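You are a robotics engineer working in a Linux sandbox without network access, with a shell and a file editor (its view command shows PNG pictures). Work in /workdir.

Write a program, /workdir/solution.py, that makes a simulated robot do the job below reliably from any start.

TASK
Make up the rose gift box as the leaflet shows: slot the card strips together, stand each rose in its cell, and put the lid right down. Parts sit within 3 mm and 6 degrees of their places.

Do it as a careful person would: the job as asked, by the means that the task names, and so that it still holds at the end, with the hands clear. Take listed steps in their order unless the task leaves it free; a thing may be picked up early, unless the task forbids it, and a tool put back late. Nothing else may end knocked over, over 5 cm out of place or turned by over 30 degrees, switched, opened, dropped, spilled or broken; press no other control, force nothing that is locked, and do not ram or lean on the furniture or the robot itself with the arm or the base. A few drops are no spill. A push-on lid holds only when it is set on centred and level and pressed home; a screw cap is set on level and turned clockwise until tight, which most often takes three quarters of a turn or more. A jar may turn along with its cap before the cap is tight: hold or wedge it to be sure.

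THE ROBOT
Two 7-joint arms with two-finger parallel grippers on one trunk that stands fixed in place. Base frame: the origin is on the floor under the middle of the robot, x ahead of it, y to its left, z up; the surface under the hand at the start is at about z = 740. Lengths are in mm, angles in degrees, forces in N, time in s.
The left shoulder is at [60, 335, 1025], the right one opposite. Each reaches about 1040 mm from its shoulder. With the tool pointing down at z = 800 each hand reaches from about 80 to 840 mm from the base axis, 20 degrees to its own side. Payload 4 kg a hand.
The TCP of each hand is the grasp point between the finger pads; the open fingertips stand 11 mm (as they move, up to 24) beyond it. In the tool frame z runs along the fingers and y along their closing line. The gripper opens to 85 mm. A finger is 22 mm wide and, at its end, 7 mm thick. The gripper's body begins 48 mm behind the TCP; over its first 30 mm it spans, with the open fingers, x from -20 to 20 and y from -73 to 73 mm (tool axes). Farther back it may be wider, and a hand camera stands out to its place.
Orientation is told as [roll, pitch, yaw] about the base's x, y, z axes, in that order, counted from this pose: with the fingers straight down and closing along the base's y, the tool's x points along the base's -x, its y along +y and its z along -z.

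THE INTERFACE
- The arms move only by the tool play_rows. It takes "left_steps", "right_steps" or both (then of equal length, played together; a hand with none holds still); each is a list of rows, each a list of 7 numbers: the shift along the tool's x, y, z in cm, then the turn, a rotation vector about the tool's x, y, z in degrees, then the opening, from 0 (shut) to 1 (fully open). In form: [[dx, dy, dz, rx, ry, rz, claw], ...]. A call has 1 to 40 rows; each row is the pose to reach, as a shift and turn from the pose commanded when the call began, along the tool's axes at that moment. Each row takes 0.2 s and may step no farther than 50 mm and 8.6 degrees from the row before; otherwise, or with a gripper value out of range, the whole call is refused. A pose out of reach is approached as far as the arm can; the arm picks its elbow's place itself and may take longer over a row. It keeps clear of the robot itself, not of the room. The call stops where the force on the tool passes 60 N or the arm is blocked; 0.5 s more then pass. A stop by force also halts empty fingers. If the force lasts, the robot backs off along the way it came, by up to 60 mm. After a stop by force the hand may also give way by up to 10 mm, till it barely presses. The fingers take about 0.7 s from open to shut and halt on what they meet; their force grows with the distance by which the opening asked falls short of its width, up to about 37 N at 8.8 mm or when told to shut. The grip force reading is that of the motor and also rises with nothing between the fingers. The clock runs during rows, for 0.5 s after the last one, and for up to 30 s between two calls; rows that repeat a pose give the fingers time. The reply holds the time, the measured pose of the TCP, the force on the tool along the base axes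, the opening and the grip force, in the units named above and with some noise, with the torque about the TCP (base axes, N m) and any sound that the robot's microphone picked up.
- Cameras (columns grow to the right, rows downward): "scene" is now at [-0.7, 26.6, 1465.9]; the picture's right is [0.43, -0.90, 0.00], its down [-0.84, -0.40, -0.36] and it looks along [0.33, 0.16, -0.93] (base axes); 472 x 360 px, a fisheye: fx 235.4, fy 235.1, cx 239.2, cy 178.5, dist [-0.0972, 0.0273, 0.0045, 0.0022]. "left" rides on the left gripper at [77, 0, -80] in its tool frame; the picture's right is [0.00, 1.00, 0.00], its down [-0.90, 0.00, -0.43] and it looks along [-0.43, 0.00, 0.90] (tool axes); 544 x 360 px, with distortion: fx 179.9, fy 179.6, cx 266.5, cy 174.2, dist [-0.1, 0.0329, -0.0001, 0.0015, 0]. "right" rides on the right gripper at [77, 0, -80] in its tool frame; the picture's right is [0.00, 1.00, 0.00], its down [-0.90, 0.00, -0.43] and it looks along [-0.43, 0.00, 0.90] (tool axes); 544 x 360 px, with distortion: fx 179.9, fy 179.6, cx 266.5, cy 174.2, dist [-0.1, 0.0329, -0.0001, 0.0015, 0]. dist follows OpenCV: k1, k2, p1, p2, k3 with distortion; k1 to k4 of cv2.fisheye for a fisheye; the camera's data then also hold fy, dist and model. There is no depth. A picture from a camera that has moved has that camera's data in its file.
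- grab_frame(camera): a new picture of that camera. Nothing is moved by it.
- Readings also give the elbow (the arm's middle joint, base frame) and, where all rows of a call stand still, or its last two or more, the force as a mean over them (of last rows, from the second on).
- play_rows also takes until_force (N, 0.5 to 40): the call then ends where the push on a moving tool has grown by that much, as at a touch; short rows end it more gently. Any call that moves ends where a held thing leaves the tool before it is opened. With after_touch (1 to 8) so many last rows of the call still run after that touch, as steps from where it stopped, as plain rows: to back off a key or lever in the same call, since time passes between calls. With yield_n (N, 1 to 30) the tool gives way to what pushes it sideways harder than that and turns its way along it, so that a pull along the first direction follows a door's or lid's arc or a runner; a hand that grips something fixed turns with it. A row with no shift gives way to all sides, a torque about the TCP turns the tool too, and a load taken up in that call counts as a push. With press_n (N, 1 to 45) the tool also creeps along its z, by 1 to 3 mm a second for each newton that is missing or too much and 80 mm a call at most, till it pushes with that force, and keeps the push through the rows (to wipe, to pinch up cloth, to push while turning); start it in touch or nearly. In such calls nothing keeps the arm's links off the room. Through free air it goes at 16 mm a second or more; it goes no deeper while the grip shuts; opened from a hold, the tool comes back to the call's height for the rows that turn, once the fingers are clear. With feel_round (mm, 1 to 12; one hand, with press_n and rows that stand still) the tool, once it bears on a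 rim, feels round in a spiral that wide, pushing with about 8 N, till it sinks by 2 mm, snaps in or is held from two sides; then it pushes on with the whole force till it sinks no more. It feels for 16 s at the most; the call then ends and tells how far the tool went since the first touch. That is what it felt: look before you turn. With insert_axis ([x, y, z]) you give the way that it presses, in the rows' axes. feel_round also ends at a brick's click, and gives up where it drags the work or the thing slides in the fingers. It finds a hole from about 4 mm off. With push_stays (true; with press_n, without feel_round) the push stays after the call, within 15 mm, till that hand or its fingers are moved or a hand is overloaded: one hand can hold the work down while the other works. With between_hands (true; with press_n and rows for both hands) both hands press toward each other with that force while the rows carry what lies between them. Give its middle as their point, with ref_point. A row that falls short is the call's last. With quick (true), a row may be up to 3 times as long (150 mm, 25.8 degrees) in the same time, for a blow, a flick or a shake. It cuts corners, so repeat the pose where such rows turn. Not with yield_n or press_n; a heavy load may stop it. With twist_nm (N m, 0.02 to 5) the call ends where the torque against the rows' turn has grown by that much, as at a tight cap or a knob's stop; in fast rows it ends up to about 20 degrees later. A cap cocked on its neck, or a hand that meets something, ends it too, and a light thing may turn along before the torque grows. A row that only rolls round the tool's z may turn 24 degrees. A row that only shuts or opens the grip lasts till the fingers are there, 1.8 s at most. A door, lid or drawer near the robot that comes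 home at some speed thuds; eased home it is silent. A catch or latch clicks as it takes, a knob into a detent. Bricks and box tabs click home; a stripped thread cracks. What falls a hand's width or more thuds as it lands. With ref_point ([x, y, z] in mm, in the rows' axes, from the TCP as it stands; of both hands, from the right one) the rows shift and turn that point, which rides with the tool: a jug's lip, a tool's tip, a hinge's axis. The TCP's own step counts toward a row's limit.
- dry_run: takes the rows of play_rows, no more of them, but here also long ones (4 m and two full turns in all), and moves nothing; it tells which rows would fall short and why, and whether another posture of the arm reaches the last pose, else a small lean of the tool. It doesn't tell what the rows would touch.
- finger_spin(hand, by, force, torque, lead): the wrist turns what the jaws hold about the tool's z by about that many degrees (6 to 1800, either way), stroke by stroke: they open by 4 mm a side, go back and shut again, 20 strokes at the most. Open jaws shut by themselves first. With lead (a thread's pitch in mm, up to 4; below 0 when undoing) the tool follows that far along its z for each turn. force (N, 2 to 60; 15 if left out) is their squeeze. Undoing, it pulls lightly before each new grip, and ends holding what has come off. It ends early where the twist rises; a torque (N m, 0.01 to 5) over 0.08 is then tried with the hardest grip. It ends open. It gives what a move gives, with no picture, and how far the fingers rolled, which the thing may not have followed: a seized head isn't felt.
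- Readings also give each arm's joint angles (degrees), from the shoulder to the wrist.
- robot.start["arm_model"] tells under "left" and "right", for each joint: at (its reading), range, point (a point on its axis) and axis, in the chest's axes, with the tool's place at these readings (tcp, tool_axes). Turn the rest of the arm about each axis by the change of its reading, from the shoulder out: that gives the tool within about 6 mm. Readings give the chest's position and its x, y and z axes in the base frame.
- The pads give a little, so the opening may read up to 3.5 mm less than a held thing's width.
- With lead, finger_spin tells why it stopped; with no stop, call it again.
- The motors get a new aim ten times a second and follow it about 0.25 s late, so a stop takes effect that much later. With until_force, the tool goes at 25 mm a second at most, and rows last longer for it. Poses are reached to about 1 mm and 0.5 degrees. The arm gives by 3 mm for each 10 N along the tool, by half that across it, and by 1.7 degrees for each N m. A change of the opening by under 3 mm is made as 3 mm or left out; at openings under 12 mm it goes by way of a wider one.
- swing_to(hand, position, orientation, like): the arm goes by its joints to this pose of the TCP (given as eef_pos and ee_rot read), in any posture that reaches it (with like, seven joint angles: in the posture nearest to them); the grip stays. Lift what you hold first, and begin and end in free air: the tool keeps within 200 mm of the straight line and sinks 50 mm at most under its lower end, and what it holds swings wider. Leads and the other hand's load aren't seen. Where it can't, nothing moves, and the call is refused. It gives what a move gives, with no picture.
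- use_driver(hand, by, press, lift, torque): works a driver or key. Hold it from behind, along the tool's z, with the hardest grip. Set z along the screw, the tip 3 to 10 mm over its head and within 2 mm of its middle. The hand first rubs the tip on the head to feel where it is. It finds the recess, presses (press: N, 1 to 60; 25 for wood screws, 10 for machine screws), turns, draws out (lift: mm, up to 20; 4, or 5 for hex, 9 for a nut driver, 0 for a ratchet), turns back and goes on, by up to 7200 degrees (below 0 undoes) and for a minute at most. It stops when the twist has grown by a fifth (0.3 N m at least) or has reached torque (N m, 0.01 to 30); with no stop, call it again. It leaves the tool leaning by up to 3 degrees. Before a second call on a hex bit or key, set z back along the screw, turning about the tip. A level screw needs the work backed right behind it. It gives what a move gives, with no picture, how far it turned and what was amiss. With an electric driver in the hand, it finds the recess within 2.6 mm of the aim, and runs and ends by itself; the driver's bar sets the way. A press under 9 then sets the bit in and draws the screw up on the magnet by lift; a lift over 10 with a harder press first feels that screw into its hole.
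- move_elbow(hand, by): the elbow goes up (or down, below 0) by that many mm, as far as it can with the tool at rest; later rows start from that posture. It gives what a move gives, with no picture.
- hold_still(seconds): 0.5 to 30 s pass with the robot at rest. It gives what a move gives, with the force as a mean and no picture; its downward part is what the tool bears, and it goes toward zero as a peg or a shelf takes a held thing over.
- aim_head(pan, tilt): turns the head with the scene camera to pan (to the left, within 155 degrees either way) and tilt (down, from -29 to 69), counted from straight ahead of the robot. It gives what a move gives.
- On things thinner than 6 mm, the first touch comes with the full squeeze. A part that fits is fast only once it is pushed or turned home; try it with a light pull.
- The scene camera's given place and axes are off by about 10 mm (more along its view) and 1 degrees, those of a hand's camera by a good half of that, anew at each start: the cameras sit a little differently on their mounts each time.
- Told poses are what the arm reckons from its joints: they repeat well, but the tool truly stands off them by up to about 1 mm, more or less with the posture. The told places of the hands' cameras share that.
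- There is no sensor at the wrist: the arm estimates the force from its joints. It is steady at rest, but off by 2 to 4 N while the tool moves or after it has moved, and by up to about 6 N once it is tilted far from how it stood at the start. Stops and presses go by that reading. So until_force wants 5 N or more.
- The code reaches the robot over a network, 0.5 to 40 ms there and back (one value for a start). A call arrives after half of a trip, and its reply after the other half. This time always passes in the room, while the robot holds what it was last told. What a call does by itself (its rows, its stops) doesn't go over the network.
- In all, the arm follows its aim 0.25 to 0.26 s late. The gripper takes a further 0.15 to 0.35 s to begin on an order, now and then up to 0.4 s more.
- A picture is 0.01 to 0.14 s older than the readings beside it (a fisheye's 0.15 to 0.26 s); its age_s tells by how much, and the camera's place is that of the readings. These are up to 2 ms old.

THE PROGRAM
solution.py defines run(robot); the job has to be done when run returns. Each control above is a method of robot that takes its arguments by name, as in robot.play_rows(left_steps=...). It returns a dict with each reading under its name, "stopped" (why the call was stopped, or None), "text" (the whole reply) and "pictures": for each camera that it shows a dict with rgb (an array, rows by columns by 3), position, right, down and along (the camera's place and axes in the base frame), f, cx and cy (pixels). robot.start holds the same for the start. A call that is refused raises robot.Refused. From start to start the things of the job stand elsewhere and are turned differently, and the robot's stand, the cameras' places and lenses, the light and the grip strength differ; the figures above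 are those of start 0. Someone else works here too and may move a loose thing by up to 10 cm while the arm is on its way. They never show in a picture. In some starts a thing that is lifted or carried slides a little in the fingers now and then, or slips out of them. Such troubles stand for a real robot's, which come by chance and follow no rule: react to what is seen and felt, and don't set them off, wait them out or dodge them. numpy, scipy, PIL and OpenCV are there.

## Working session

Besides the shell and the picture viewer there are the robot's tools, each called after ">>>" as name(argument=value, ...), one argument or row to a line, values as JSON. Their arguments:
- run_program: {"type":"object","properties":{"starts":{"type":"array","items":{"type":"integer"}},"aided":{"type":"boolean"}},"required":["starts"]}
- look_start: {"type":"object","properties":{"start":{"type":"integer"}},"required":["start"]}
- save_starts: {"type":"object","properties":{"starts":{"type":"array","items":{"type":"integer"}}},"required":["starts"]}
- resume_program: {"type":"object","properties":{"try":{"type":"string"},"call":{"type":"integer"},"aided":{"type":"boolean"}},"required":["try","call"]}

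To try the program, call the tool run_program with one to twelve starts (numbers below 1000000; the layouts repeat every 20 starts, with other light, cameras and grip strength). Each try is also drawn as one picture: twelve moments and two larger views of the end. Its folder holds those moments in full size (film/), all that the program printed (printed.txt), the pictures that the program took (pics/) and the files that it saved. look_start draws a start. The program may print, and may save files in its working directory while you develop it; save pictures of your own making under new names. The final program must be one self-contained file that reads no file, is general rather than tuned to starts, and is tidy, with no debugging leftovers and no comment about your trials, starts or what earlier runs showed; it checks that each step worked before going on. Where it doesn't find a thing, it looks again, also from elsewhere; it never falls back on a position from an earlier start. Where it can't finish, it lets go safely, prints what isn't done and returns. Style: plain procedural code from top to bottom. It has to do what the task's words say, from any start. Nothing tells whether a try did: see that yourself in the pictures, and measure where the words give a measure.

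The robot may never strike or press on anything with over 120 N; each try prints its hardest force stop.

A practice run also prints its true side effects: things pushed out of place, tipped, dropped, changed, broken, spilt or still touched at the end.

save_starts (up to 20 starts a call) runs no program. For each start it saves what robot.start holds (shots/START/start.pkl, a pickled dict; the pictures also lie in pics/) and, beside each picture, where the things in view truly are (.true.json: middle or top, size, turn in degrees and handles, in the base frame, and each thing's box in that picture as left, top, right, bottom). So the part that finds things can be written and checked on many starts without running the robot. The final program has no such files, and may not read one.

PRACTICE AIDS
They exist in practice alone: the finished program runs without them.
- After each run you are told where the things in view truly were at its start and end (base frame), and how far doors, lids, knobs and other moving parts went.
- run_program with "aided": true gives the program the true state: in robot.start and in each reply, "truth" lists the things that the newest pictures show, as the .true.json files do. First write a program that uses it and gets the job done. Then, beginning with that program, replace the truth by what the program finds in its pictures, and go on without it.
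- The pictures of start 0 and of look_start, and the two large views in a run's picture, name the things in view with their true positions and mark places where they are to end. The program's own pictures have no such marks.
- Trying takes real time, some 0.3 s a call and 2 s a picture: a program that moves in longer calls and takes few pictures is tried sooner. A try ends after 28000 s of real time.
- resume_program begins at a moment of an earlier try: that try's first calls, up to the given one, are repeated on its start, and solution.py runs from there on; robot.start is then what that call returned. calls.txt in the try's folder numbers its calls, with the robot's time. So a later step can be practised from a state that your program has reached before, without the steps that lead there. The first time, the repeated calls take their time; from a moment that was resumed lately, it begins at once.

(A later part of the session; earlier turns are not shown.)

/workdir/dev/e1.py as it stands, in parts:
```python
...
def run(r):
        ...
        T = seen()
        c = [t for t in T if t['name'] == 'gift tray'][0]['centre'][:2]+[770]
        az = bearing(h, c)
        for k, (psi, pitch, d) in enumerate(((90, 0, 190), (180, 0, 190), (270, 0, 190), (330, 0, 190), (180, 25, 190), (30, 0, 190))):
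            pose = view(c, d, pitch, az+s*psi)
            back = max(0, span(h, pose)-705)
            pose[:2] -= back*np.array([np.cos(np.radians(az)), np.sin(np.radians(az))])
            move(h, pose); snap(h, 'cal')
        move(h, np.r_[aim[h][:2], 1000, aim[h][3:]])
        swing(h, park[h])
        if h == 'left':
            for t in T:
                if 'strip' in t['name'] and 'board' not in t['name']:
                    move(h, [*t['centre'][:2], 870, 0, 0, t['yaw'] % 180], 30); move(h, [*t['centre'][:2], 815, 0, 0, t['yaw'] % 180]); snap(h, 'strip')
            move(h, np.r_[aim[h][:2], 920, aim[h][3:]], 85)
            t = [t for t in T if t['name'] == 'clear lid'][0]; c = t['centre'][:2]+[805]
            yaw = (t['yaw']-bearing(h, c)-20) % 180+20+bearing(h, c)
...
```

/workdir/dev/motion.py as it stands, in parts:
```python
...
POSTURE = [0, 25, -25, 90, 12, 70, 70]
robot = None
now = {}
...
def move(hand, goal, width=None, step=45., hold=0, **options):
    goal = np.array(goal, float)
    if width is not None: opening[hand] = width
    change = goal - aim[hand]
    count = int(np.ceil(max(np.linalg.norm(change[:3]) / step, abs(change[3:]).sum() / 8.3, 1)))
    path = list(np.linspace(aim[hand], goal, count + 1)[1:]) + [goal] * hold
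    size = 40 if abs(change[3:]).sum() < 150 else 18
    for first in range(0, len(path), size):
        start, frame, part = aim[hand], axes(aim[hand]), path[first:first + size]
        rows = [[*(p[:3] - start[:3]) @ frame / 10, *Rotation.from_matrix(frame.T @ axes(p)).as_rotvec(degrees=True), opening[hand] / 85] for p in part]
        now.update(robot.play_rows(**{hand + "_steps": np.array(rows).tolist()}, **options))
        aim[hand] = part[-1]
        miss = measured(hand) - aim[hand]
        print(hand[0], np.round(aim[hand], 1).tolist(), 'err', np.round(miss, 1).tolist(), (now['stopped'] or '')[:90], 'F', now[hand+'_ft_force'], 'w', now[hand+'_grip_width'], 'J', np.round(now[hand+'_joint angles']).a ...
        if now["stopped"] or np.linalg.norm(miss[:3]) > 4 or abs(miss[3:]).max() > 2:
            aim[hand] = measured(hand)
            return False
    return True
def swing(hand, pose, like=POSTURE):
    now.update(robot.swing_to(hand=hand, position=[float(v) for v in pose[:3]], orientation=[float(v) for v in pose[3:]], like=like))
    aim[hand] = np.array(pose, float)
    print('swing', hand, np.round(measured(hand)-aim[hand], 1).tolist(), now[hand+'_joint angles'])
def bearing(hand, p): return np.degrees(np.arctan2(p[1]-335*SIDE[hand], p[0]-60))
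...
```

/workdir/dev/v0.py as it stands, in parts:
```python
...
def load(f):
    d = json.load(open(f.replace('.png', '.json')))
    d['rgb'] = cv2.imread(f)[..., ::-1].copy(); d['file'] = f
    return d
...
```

View /tmp/a.png

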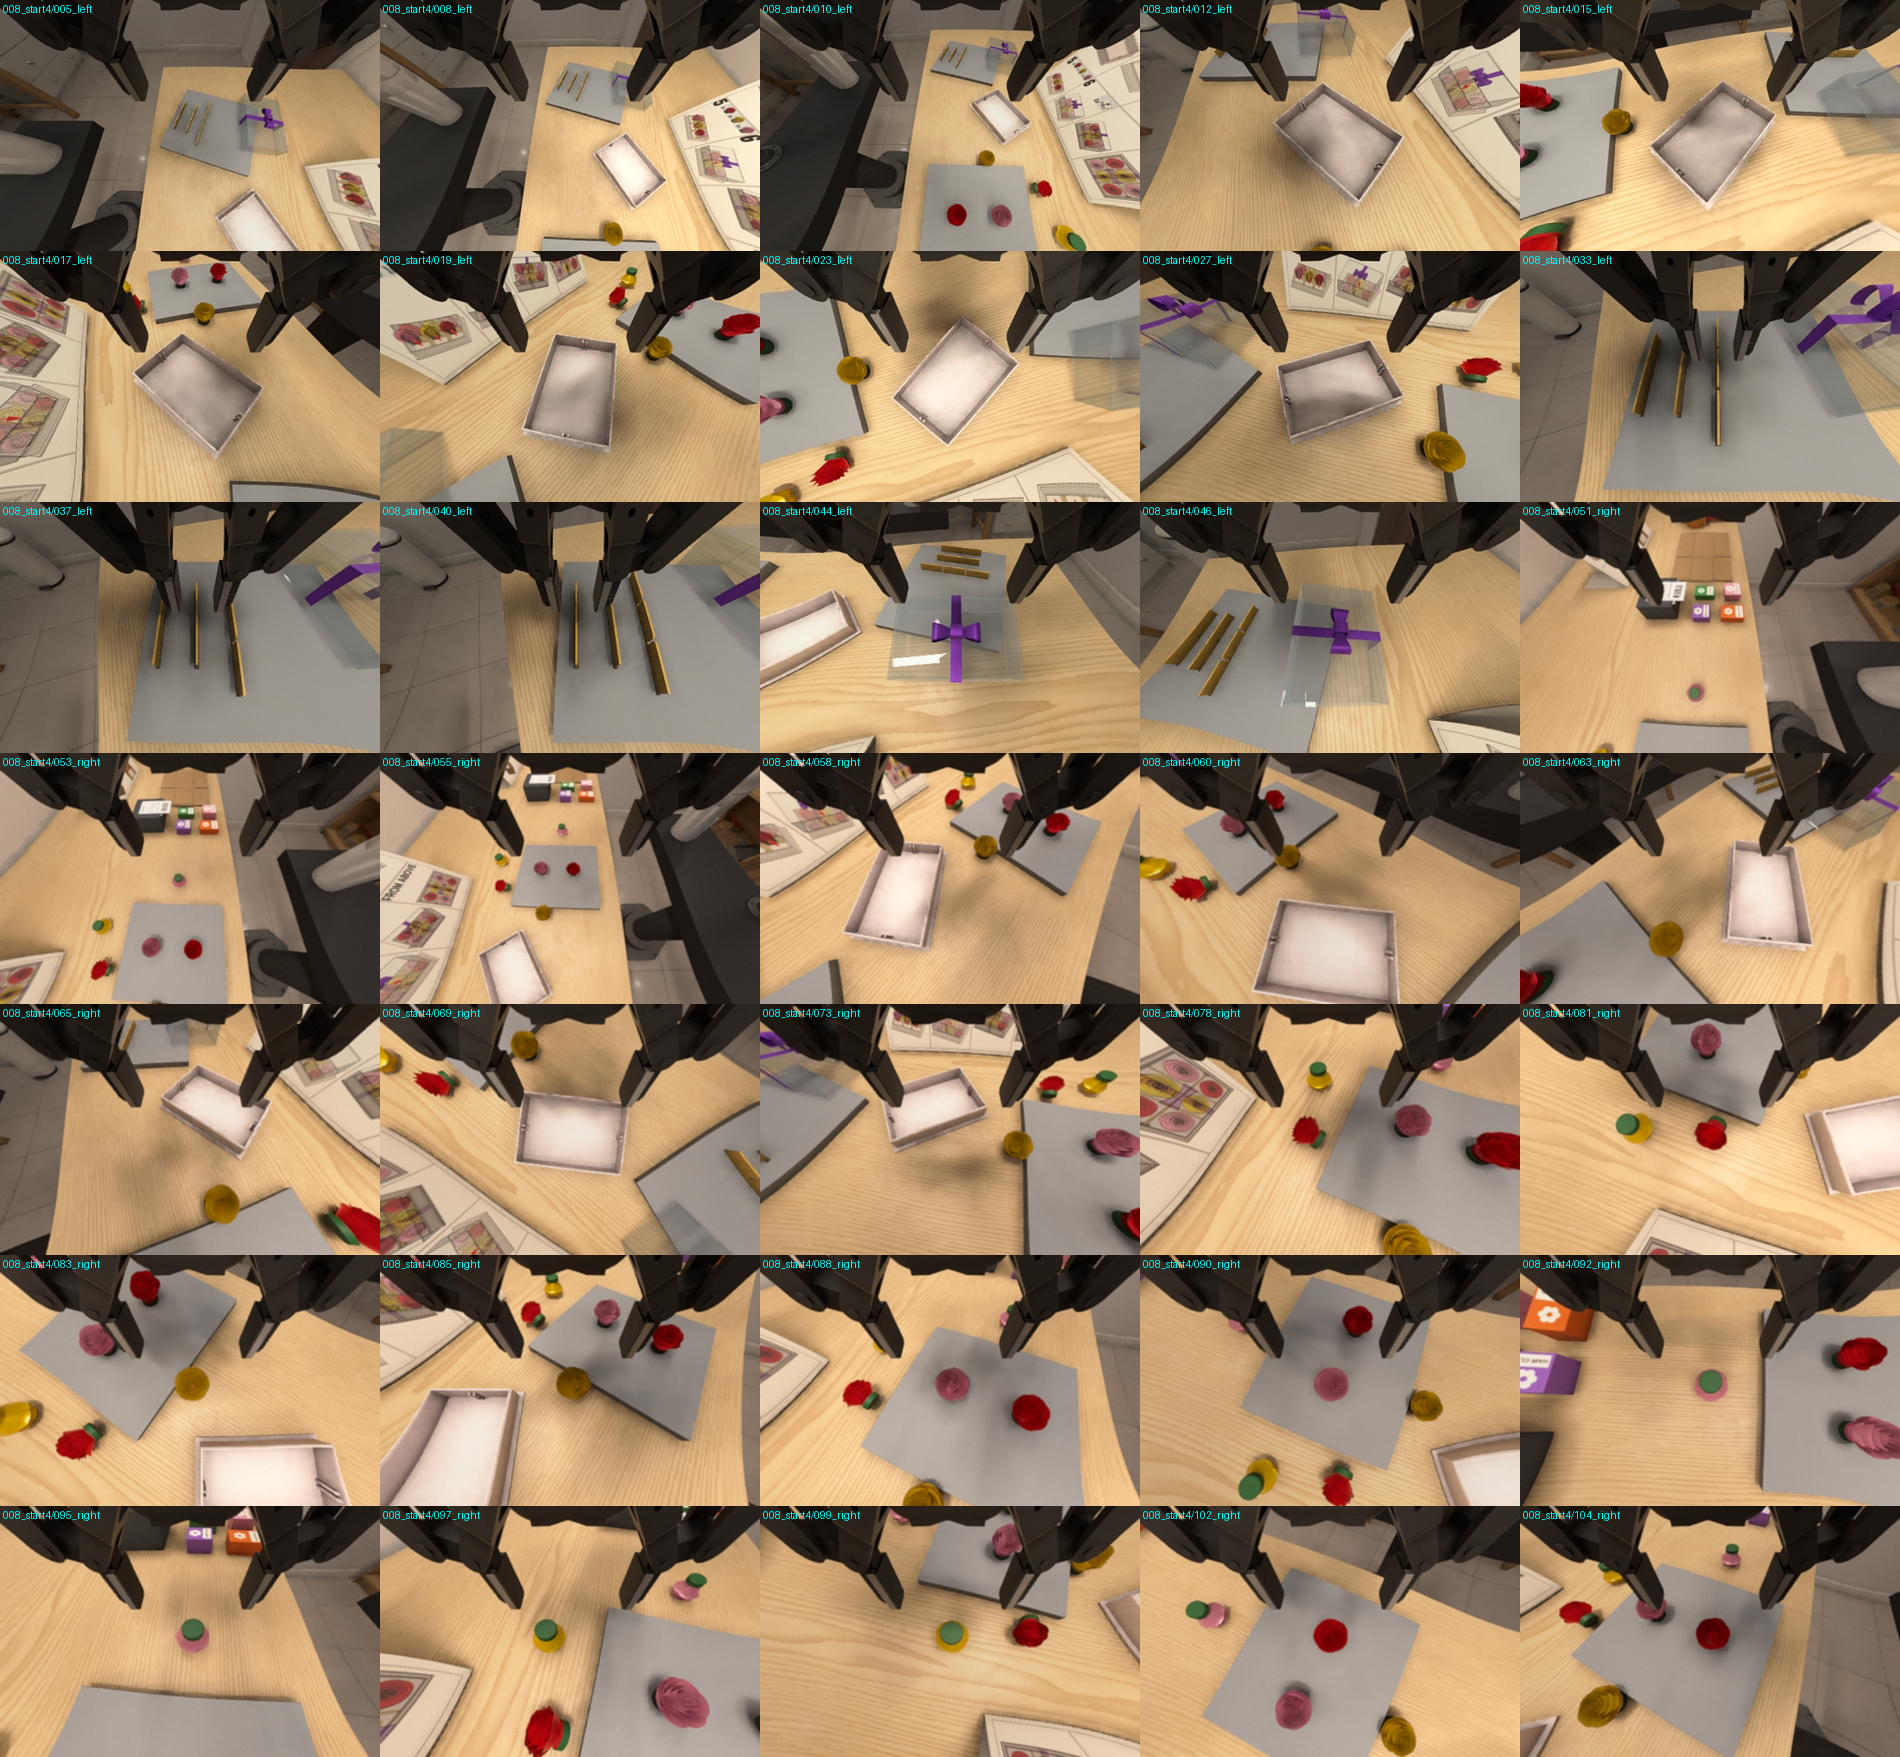

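```bash
cd /workdir; python3 - <<'EOF'
import json
T={}
for s in range(20):
    D={}
    for c in ['scene','left','right']:
        for t in json.load(open(f'/workdir/shots/{s}/pics/000_{c}.true.json'))['things']:
            t.pop('box',0); D[(t['name'],tuple(t['centre']))]=t
    T[s]=list(D.values())
json.dump(T,open('/workdir/dev/truth.json','w'))
EOF
sed -i "s/^robot = None/robot = None\n_F = open('log.txt', 'w')\ndef dbg(*a): print(*a, file=_F, flush=True)/; s/^        print(hand\[0\]/        dbg(hand[0]/; s/^    print('swing'/    dbg('swing'/" dev/motion.py; sed -i "/print('-'\*3000)/d; s/np.r_\[aim\[h\]\[:2\], 1000,/np.r_[aim[h][:2], 930,/" dev/e1.py; cat dev/motion.py dev/e1.py > solution.py
```

```text
(no output)
```

>>> run_program(
  starts=[0,1,2,3,5,6,7,8,9,10],
  aided=true,
)

```text
start 0: the program ran to its end; ended at 125 s after 88 calls; force stops 0; side effects: none; picture: runs/009_start0/film.png
truly, at the start (base frame, mm): gift tray middle [587.0, 79.0, 755.0], turned 54.0 degrees; long card strip middle [529.0, 383.0, 757.0], turned -98.0 degrees; short card strip middle [489.0, 388.0, 757.0], turned -98.0 degrees; short card strip middle [450.0, 393.0, 757.0], turned -98.0 degrees; rolled rose middle [684.0, -165.0, 774.0], turned -16.0 degrees; rolled rose middle [508.0, -145.0, 774.0], turned -88.0 degrees; rolled rose middle [602.0, -189.0, 774.0], turned -179.0 degrees; rolled rose middle [499.0, -309.0, 774.0], turned 21.0 degrees; rolled rose middle [601.0, -278.0, 774.0], turned -122.0 degrees; rolled rose middle [530.0, -210.0, 774.0], turned -90.0 degrees; clear lid middle [687.0, 295.0, 786.0], turned 105.0 degrees; card strip board middle [559.0, 379.0, 747.0], turned -98.0 degrees; gift rose board middle [580.0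, -210.0, 747.0], turned -90.0 degrees
truly, at the end (base frame, mm): gift tray middle [587.0, 79.0, 755.0], turned 54.0 degrees; long card strip middle [529.0, 383.0, 757.0], turned -98.0 degrees; short card strip middle [489.0, 388.0, 757.0], turned -98.0 degrees; short card strip middle [450.0, 393.0, 757.0], turned -98.0 degrees; rolled rose middle [684.0, -165.0, 774.0], turned -16.0 degrees; rolled rose middle [508.0, -145.0, 774.0], turned -88.0 degrees; rolled rose middle [602.0, -189.0, 774.0], turned -179.0 degrees; rolled rose middle [499.0, -309.0, 774.0], turned 21.0 degrees; rolled rose middle [601.0, -278.0, 774.0], turned -122.0 degrees; rolled rose middle [530.0, -210.0, 774.0], turned -90.0 degrees; clear lid middle [687.0, 295.0, 786.0], turned 105.0 degrees; card strip board middle [559.0, 379.0, 747.0], turned -98.0 degrees; satin petal box middle [460.0, -605.0, 755.0], turned -91.0 degrees; gift rose board middle [580.0, -210.0, 747.0], turned -90.0 degrees; hair clip box middle [560.0, -605.0, 756.0], turned -90.0 degrees; shipping label middle [665.0, -650.0, 815.0], turned -90.0 degrees

start 1: the program ran to its end; ended at 128 s after 89 calls; force stops 0; side effects: none; picture: runs/009_start1/film.png
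truly, at the start (base frame, mm): gift tray middle [648.0, 108.0, 755.0], turned 61.0 degrees; long card strip middle [566.0, 391.0, 757.0], turned -94.0 degrees; short card strip middle [527.0, 394.0, 757.0], turned -94.0 degrees; short card strip middle [487.0, 396.0, 757.0], turned -94.0 degrees; rolled rose middle [830.0, -67.0, 763.0], turned -62.0 degrees; rolled rose middle [586.0, -77.0, 774.0], turned 54.0 degrees; rolled rose middle [666.0, -180.0, 774.0], turned -88.0 degrees; rolled rose middle [553.0, -297.0, 774.0], turned 21.0 degrees; rolled rose middle [664.0, -363.0, 760.0], turned 110.0 degrees; rolled rose middle [581.0, -206.0, 774.0], turned -53.0 degrees; clear lid middle [710.0, 358.0, 789.0], turned 16.0 degrees; gift rose board middle [616.0, -182.0, 747.0], turned -88.0 degrees; card strip board middle [596.0, 389.0, 747.0], turned -94.0 degrees
truly, at the end (base frame, mm): gift tray middle [648.0, 108.0, 755.0], turned 61.0 degrees; long card strip middle [566.0, 391.0, 757.0], turned -94.0 degrees; short card strip middle [527.0, 394.0, 757.0], turned -94.0 degrees; short card strip middle [487.0, 396.0, 757.0], turned -94.0 degrees; rolled rose middle [830.0, -67.0, 763.0], turned -62.0 degrees; rolled rose middle [586.0, -77.0, 774.0], turned 54.0 degrees; rolled rose middle [666.0, -180.0, 774.0], turned -88.0 degrees; rolled rose middle [553.0, -297.0, 774.0], turned 21.0 degrees; rolled rose middle [664.0, -363.0, 760.0], turned 110.0 degrees; rolled rose middle [581.0, -206.0, 774.0], turned -53.0 degrees; clear lid middle [710.0, 358.0, 789.0], turned 16.0 degrees; card strip board middle [596.0, 389.0, 747.0], turned -94.0 degrees; satin petal box middle [510.0, -605.0, 755.0], turned -91.0 degrees; gift rose board middle [616.0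, -182.0, 747.0], turned -88.0 degrees; hair clip box middle [610.0, -605.0, 756.0], turned -90.0 degrees

start 2: the program ran to its end; ended at 118 s after 88 calls; force stops 0; side effects: none; picture: runs/009_start2/film.png
truly, at the start (base frame, mm): gift tray middle [570.0, 1.0, 755.0], turned -176.0 degrees; long card strip middle [478.0, 252.0, 757.0], turned -90.0 degrees; short card strip middle [438.0, 252.0, 757.0], turned -90.0 degrees; short card strip middle [398.0, 252.0, 757.0], turned -90.0 degrees; rolled rose middle [632.0, -140.0, 760.0], turned 99.0 degrees; rolled rose middle [530.0, -245.0, 774.0], turned -7.0 degrees; rolled rose middle [551.0, -339.0, 774.0], turned -13.0 degrees; rolled rose middle [442.0, -477.0, 760.0], turned -58.0 degrees; rolled rose middle [646.0, -449.0, 760.0], turned 55.0 degrees; rolled rose middle [477.0, -301.0, 774.0], turned -103.0 degrees; clear lid middle [654.0, 191.0, 785.0], turned 97.0 degrees; card strip board middle [508.0, 252.0, 747.0], turned -90.0 degrees; gift rose board middle [525.0, -312.0, 747.0], turned -103.0 degrees; gift box leaflet middle [862.0, -2.0, 873.0], turned -82.0 degrees
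truly, at the end (base frame, mm): gift tray middle [570.0, 1.0, 755.0], turned -176.0 degrees; long card strip middle [478.0, 252.0, 757.0], turned -90.0 degrees; short card strip middle [438.0, 252.0, 757.0], turned -90.0 degrees; short card strip middle [398.0, 252.0, 757.0], turned -90.0 degrees; rolled rose middle [632.0, -140.0, 760.0], turned 99.0 degrees; rolled rose middle [530.0, -245.0, 774.0], turned -7.0 degrees; rolled rose middle [551.0, -339.0, 774.0], turned -13.0 degrees; rolled rose middle [442.0, -477.0, 760.0], turned -58.0 degrees; rolled rose middle [646.0, -449.0, 760.0], turned 55.0 degrees; rolled rose middle [477.0, -301.0, 774.0], turned -103.0 degrees; clear lid middle [654.0, 191.0, 785.0], turned 97.0 degrees; gift rose board middle [525.0, -312.0, 747.0], turned -103.0 degrees; card strip board middle [508.0, 252.0, 747.0], turned -90.0 degrees; satin petal box middle [410.0, -705.0, 755.0], turned -91.0 degrees; hair clip box middle [510.0, -705.0, 756.0], turned -90.0 degrees

start 3: the program ran to its end; ended at 116 s after 88 calls; force stops 0; side effects: none; picture: runs/009_start3/film.png
truly, at the start (base frame, mm): gift tray middle [611.0, 81.0, 755.0], turned 120.0 degrees; long card strip middle [490.0, 382.0, 757.0], turned -69.0 degrees; short card strip middle [452.0, 368.0, 757.0], turned -69.0 degrees; short card strip middle [415.0, 354.0, 757.0], turned -69.0 degrees; rolled rose middle [703.0, -161.0, 760.0], turned 128.0 degrees; rolled rose middle [523.0, -139.0, 774.0], turned 128.0 degrees; rolled rose middle [561.0, -223.0, 774.0], turned 5.0 degrees; rolled rose middle [499.0, -426.0, 760.0], turned 105.0 degrees; rolled rose middle [685.0, -287.0, 761.0], turned 159.0 degrees; rolled rose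 middle [493.0, -229.0, 774.0], turned -97.0 degrees; clear lid middle [645.0, 300.0, 784.0], turned 21.0 degrees; gift rose board middle [543.0, -236.0, 747.0], turned -97.0 degrees; card strip board middle [518.0, 393.0, 747.0], turned -69.0 degrees; gift box leaflet middle [877.0, 9.0, 873.0], turned -85.0 degrees
truly, at the end (base frame, mm): gift tray middle [611.0, 81.0, 755.0], turned 120.0 degrees; long card strip middle [490.0, 382.0, 757.0], turned -69.0 degrees; short card strip middle [452.0, 368.0, 757.0], turned -69.0 degrees; short card strip middle [415.0, 354.0, 757.0], turned -69.0 degrees; rolled rose middle [703.0, -161.0, 760.0], turned 128.0 degrees; rolled rose middle [523.0, -139.0, 774.0], turned 128.0 degrees; rolled rose middle [561.0, -223.0, 774.0], turned 5.0 degrees; rolled rose middle [499.0, -426.0, 760.0], turned 105.0 degrees; rolled rose middle [685.0, -287.0, 761.0], turned 159.0 degrees; rolled rose middle [493.0, -229.0, 774.0], turned -97.0 degrees; clear lid middle [645.0, 300.0, 784.0], turned 21.0 degrees; card strip board middle [518.0, 393.0, 747.0], turned -69.0 degrees; gift rose board middle [543.0, -236.0, 747.0], turned -97.0 degrees; satin petal box middle [410.0, -605.0, 755.0], turned -91.0 degrees; hair clip box middle [510.0, -605.0, 756.0], turned -90.0 degrees; shipping label middle [615.0, -650.0, 815.0], turned -90.0 degrees

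start 5: the program ran to its end; ended at 122 s after 89 calls; force stops 0; side effects: none; picture: runs/009_start5/film.png
truly, at the start (base frame, mm): gift tray middle [485.0, -56.0, 755.0], turned -179.0 degrees; long card strip middle [375.0, 234.0, 757.0], turned -82.0 degrees; short card strip middle [335.0, 228.0, 757.0], turned -82.0 degrees; short card strip middle [295.0, 222.0, 757.0], turned -82.0 degrees; rolled rose middle [463.0, -134.0, 761.0], turned 158.0 degrees; rolled rose middle [347.0, -147.0, 760.0], turned -69.0 degrees; rolled rose middle [483.0, -355.0, 774.0], turned 110.0 degrees; rolled rose middle [374.0, -412.0, 774.0], turned 52.0 degrees; rolled rose middle [560.0, -448.0, 760.0], turned -172.0 degrees; rolled rose middle [390.0, -333.0, 774.0], turned -83.0 degrees; clear lid middle [534.0, 208.0, 789.0], turned 160.0 degrees; gift rose board middle [440.0, -327.0, 747.0], turned -83.0 degrees; card strip board middle [404.0, 238.0, 747.0], turned -82.0 degrees; gift box leaflet middle [758.0, -41.0, 873.0], turned -91.0 degrees
truly, at the end (base frame, mm): gift tray middle [485.0, -56.0, 755.0], turned -179.0 degrees; long card strip middle [375.0, 234.0, 757.0], turned -82.0 degrees; short card strip middle [335.0, 228.0, 757.0], turned -82.0 degrees; short card strip middle [295.0, 222.0, 757.0], turned -82.0 degrees; rolled rose middle [463.0, -134.0, 761.0], turned 158.0 degrees; rolled rose middle [347.0, -147.0, 760.0], turned -69.0 degrees; rolled rose middle [483.0, -355.0, 774.0], turned 110.0 degrees; rolled rose middle [374.0, -412.0, 774.0], turned 52.0 degrees; rolled rose middle [560.0, -448.0, 760.0], turned -172.0 degrees; rolled rose middle [390.0, -333.0, 774.0], turned -83.0 degrees; clear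 lid middle [534.0, 208.0, 789.0], turned 160.0 degrees; gift rose board middle [440.0, -327.0, 747.0], turned -83.0 degrees; card strip board middle [404.0, 238.0, 747.0], turned -82.0 degrees; hair clip box middle [410.0, -705.0, 756.0], turned -90.0 degrees; satin petal box middle [310.0, -705.0, 755.0], turned -91.0 degrees; shipping label middle [515.0, -750.0, 815.0], turned -90.0 degrees

start 6: the program ran to its end; ended at 126 s after 88 calls; force stops 0; side effects: none; picture: runs/009_start6/film.png
truly, at the start (base frame, mm): gift tray middle [472.0, 60.0, 755.0], turned -116.0 degrees; long card strip middle [391.0, 334.0, 757.0], turned -80.0 degrees; short card strip middle [352.0, 327.0, 757.0], turned -80.0 degrees; short card strip middle [312.0, 321.0, 757.0], turned -80.0 degrees; rolled rose middle [528.0, -153.0, 774.0], turned -127.0 degrees; rolled rose middle [379.0, -171.0, 774.0], turned 39.0 degrees; rolled rose middle [469.0, -286.0, 774.0], turned 76.0 degrees; rolled rose middle [340.0, -432.0, 760.0], turned -45.0 degrees; rolled rose middle [523.0, -423.0, 760.0], turned -143.0 degrees; rolled rose middle [378.0, -239.0, 774.0], turned -107.0 degrees; clear lid middle [521.0, 375.0, 789.0], turned 67.0 degrees; gift rose board middle [405.0, -250.0, 747.0], turned -89.0 degrees; card strip board middle [421.0, 339.0, 747.0], turned -80.0 degrees; gift box leaflet middle [757.0, 8.0, 873.0], turned -86.0 degrees
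truly, at the end (base frame, mm): gift tray middle [472.0, 60.0, 755.0], turned -116.0 degrees; long card strip middle [391.0, 334.0, 757.0], turned -80.0 degrees; short card strip middle [352.0, 327.0, 757.0], turned -80.0 degrees; short card strip middle [312.0, 321.0, 757.0], turned -80.0 degrees; rolled rose middle [528.0, -153.0, 774.0], turned -127.0 degrees; rolled rose middle [379.0, -171.0, 774.0], turned 39.0 degrees; rolled rose middle [469.0, -286.0, 774.0], turned 76.0 degrees; rolled rose middle [340.0, -432.0, 760.0], turned -45.0 degrees; rolled rose middle [523.0, -423.0, 760.0], turned -143.0 degrees; rolled rose middle [378.0, -239.0, 774.0], turned -107.0 degrees; clear lid middle [521.0, 375.0, 789.0], turned 67.0 degrees; card strip board middle [421.0, 339.0, 747.0], turned -80.0 degrees; gift rose board middle [405.0, -250.0, 747.0], turned -89.0 degrees; hair clip box middle [410.0, -655.0, 756.0], turned -90.0 degrees; satin petal box middle [310.0, -655.0, 755.0], turned -91.0 degrees; shipping label middle [515.0, -700.0, 815.0], turned -90.0 degrees

start 7: the program ran to its end; ended at 120 s after 88 calls; force stops 0; side effects: none; picture: runs/009_start7/film.png
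truly, at the start (base frame, mm): gift tray middle [607.0, 109.0, 755.0], turned 101.0 degrees; long card strip middle [522.0, 369.0, 757.0], turned -88.0 degrees; short card strip middle [482.0, 367.0, 757.0], turned -88.0 degrees; short card strip middle [442.0, 366.0, 757.0], turned -88.0 degrees; rolled rose middle [593.0, -77.0, 761.0], turned -70.0 degrees; rolled rose middle [489.0, -148.0, 774.0], turned 150.0 degrees; rolled rose middle [619.0, -254.0, 774.0], turned -61.0 degrees; rolled rose middle [487.0, -358.0, 760.0], turned -78.0 degrees; rolled rose middle [687.0, -313.0, 774.0], turned 72.0 degrees; rolled rose middle [568.0, -186.0, 774.0], turned 176.0 degrees; clear lid middle [697.0, 331.0, 786.0], turned -65.0 degrees; card strip board middle [552.0, 370.0, 747.0], turned -88.0 degrees; gift rose board middle [580.0, -210.0, 747.0], turned -90.0 degrees; gift box leaflet middle [903.0, 135.0, 873.0], turned -87.0 degrees
truly, at the end (base frame, mm): gift tray middle [607.0, 109.0, 755.0], turned 101.0 degrees; long card strip middle [522.0, 369.0, 757.0], turned -88.0 degrees; short card strip middle [482.0, 367.0, 757.0], turned -88.0 degrees; short card strip middle [442.0, 366.0, 757.0], turned -88.0 degrees; rolled rose middle [593.0, -77.0, 761.0], turned -70.0 degrees; rolled rose middle [489.0, -148.0, 774.0], turned 150.0 degrees; rolled rose middle [565.0, -266.0, 774.0], turned -67.0 degrees; rolled rose middle [487.0, -358.0, 760.0], turned -78.0 degrees; rolled rose middle [687.0, -313.0, 774.0], turned 72.0 degrees; rolled rose middle [568.0, -186.0, 774.0], turned 176.0 degrees; clear lid middle [697.0, 331.0, 786.0], turned -65.0 degrees; card strip board middle [552.0, 370.0, 747.0], turned -88.0 degrees; satin petal box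 middle [460.0, -605.0, 755.0], turned -91.0 degrees; gift rose board middle [580.0, -210.0, 747.0], turned -90.0 degrees; hair clip box middle [560.0, -605.0, 756.0], turned -90.0 degrees; shipping label middle [665.0, -650.0, 815.0], turned -90.0 degrees

start 8: the program ran to its end; ended at 124 s after 89 calls; force stops 0; side effects: none; picture: runs/009_start8/film.png
truly, at the start (base frame, mm): gift tray middle [555.0, 11.0, 755.0], turned -168.0 degrees; long card strip middle [438.0, 292.0, 757.0], turned -105.0 degrees; short card strip middle [400.0, 303.0, 757.0], turned -105.0 degrees; short card strip middle [361.0, 313.0, 757.0], turned -105.0 degrees; rolled rose middle [633.0, -223.0, 761.0], turned 82.0 degrees; rolled rose middle [437.0, -165.0, 774.0], turned -93.0 degrees; rolled rose middle [531.0, -224.0, 774.0], turned -106.0 degrees; rolled rose middle [398.0, -427.0, 760.0], turned -177.0 degrees; rolled rose middle [565.0, -317.0, 774.0], turned -156.0 degrees; rolled rose middle [433.0, -241.0, 774.0], turned -93.0 degrees; clear lid middle [604.0, 309.0, 788.0], turned 10.0 degrees; card strip board middle [467.0, 285.0, 747.0], turned -105.0 degrees; gift rose board middle [483.0, -244.0, 747.0], turned -93.0 degrees; gift box leaflet middle [868.0, -4.0, 873.0], turned -85.0 degrees
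truly, at the end (base frame, mm): gift tray middle [555.0, 11.0, 755.0], turned -168.0 degrees; long card strip middle [438.0, 292.0, 757.0], turned -105.0 degrees; short card strip middle [400.0, 303.0, 757.0], turned -105.0 degrees; short card strip middle [361.0, 313.0, 757.0], turned -105.0 degrees; rolled rose middle [633.0, -223.0, 761.0], turned 82.0 degrees; rolled rose middle [437.0, -165.0, 774.0], turned -93.0 degrees; rolled rose middle [531.0, -224.0, 774.0], turned -106.0 degrees; rolled rose middle [398.0, -427.0, 760.0], turned -177.0 degrees; rolled rose middle [565.0, -317.0, 774.0], turned -156.0 degrees; rolled rose middle [433.0, -241.0, 774.0], turned -93.0 degrees; clear lid middle [604.0, 309.0, 788.0], turned 10.0 degrees; card strip board middle [467.0, 285.0, 747.0], turned -105.0 degrees; gift rose board middle [483.0, -244.0, 747.0], turned -93.0 degrees; satin petal box middle [360.0, -655.0, 755.0], turned -91.0 degrees; hair clip box middle [460.0, -655.0, 756.0], turned -90.0 degrees; shipping label middle [565.0, -700.0, 815.0], turned -90.0 degrees

start 9: the program ran to its end; ended at 118 s after 88 calls; force stops 0; side effects: none; picture: runs/009_start9/film.png
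truly, at the start (base frame, mm): gift tray middle [635.0, -11.0, 755.0], turned -81.0 degrees; long card strip middle [587.0, 281.0, 757.0], turned -85.0 degrees; short card strip middle [548.0, 277.0, 757.0], turned -85.0 degrees; short card strip middle [508.0, 273.0, 757.0], turned -85.0 degrees; rolled rose middle [641.0, -227.0, 774.0], turned -2.0 degrees; rolled rose middle [543.0, -186.0, 760.0], turned -72.0 degrees; rolled rose middle [675.0, -309.0, 774.0], turned -85.0 degrees; rolled rose middle [589.0, -412.0, 774.0], turned 13.0 degrees; rolled rose middle [682.0, -385.0, 774.0], turned -85.0 degrees; rolled rose middle [576.0, -318.0, 774.0], turned -85.0 degrees; clear lid middle [688.0, 358.0, 789.0], turned 123.0 degrees; card strip board middle [617.0, 283.0, 747.0], turned -85.0 degrees; gift rose board middle [626.0, -313.0, 747.0], turned -85.0 degrees
truly, at the end (base frame, mm): gift tray middle [635.0, -11.0, 755.0], turned -81.0 degrees; long card strip middle [587.0, 281.0, 757.0], turned -85.0 degrees; short card strip middle [548.0, 277.0, 757.0], turned -85.0 degrees; short card strip middle [508.0, 273.0, 757.0], turned -85.0 degrees; rolled rose middle [641.0, -227.0, 774.0], turned -2.0 degrees; rolled rose middle [543.0, -186.0, 760.0], turned -72.0 degrees; rolled rose middle [675.0, -309.0, 774.0], turned -85.0 degrees; rolled rose middle [589.0, -412.0, 774.0], turned 13.0 degrees; rolled rose middle [682.0, -385.0, 774.0], turned -85.0 degrees; rolled rose middle [576.0, -318.0, 774.0], turned -85.0 degrees; clear lid middle [688.0, 358.0, 789.0], turned 123.0 degrees; gift rose board middle [626.0, -313.0, 747.0], turned -85.0 degrees; card strip board middle [617.0, 283.0, 747.0], turned -85.0 degrees; satin petal box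 middle [510.0, -705.0, 755.0], turned -91.0 degrees

start 10: the program ran to its end; ended at 117 s after 88 calls; force stops 0; side effects: none; picture: runs/009_start10/film.png
truly, at the start (base frame, mm): gift tray middle [593.0, 21.0, 755.0], turned 97.0 degrees; long card strip middle [553.0, 319.0, 757.0], turned -88.0 degrees; short card strip middle [513.0, 317.0, 757.0], turned -88.0 degrees; short card strip middle [473.0, 316.0, 757.0], turned -88.0 degrees; rolled rose middle [615.0, -120.0, 760.0], turned 79.0 degrees; rolled rose middle [512.0, -173.0, 774.0], turned 175.0 degrees; rolled rose middle [643.0, -259.0, 774.0], turned -91.0 degrees; rolled rose middle [553.0, -418.0, 760.0], turned -124.0 degrees; rolled rose middle [643.0, -335.0, 774.0], turned -91.0 degrees; rolled rose middle [566.0, -268.0, 774.0], turned -90.0 degrees; clear lid middle [717.0, 358.0, 786.0], turned 76.0 degrees; gift rose board middle [593.0, -258.0, 747.0], turned -91.0 degrees; card strip board middle [583.0, 320.0, 747.0], turned -88.0 degrees
truly, at the end (base frame, mm): gift tray middle [593.0, 21.0, 755.0], turned 97.0 degrees; long card strip middle [553.0, 319.0, 757.0], turned -88.0 degrees; short card strip middle [513.0, 317.0, 757.0], turned -88.0 degrees; short card strip middle [473.0, 316.0, 757.0], turned -88.0 degrees; rolled rose middle [615.0, -120.0, 760.0], turned 79.0 degrees; rolled rose middle [512.0, -173.0, 774.0], turned 175.0 degrees; rolled rose middle [643.0, -259.0, 774.0], turned -91.0 degrees; rolled rose middle [553.0, -418.0, 760.0], turned -124.0 degrees; rolled rose middle [643.0, -335.0, 774.0], turned -91.0 degrees; rolled rose middle [566.0, -268.0, 774.0], turned -90.0 degrees; clear lid middle [717.0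, 358.0, 786.0], turned 76.0 degrees; card strip board middle [583.0, 320.0, 747.0], turned -88.0 degrees; gift rose board middle [593.0, -258.0, 747.0], turned -91.0 degrees; satin petal box middle [460.0, -655.0, 755.0], turned -91.0 degrees; hair clip box middle [560.0, -655.0, 756.0], turned -90.0 degrees
```

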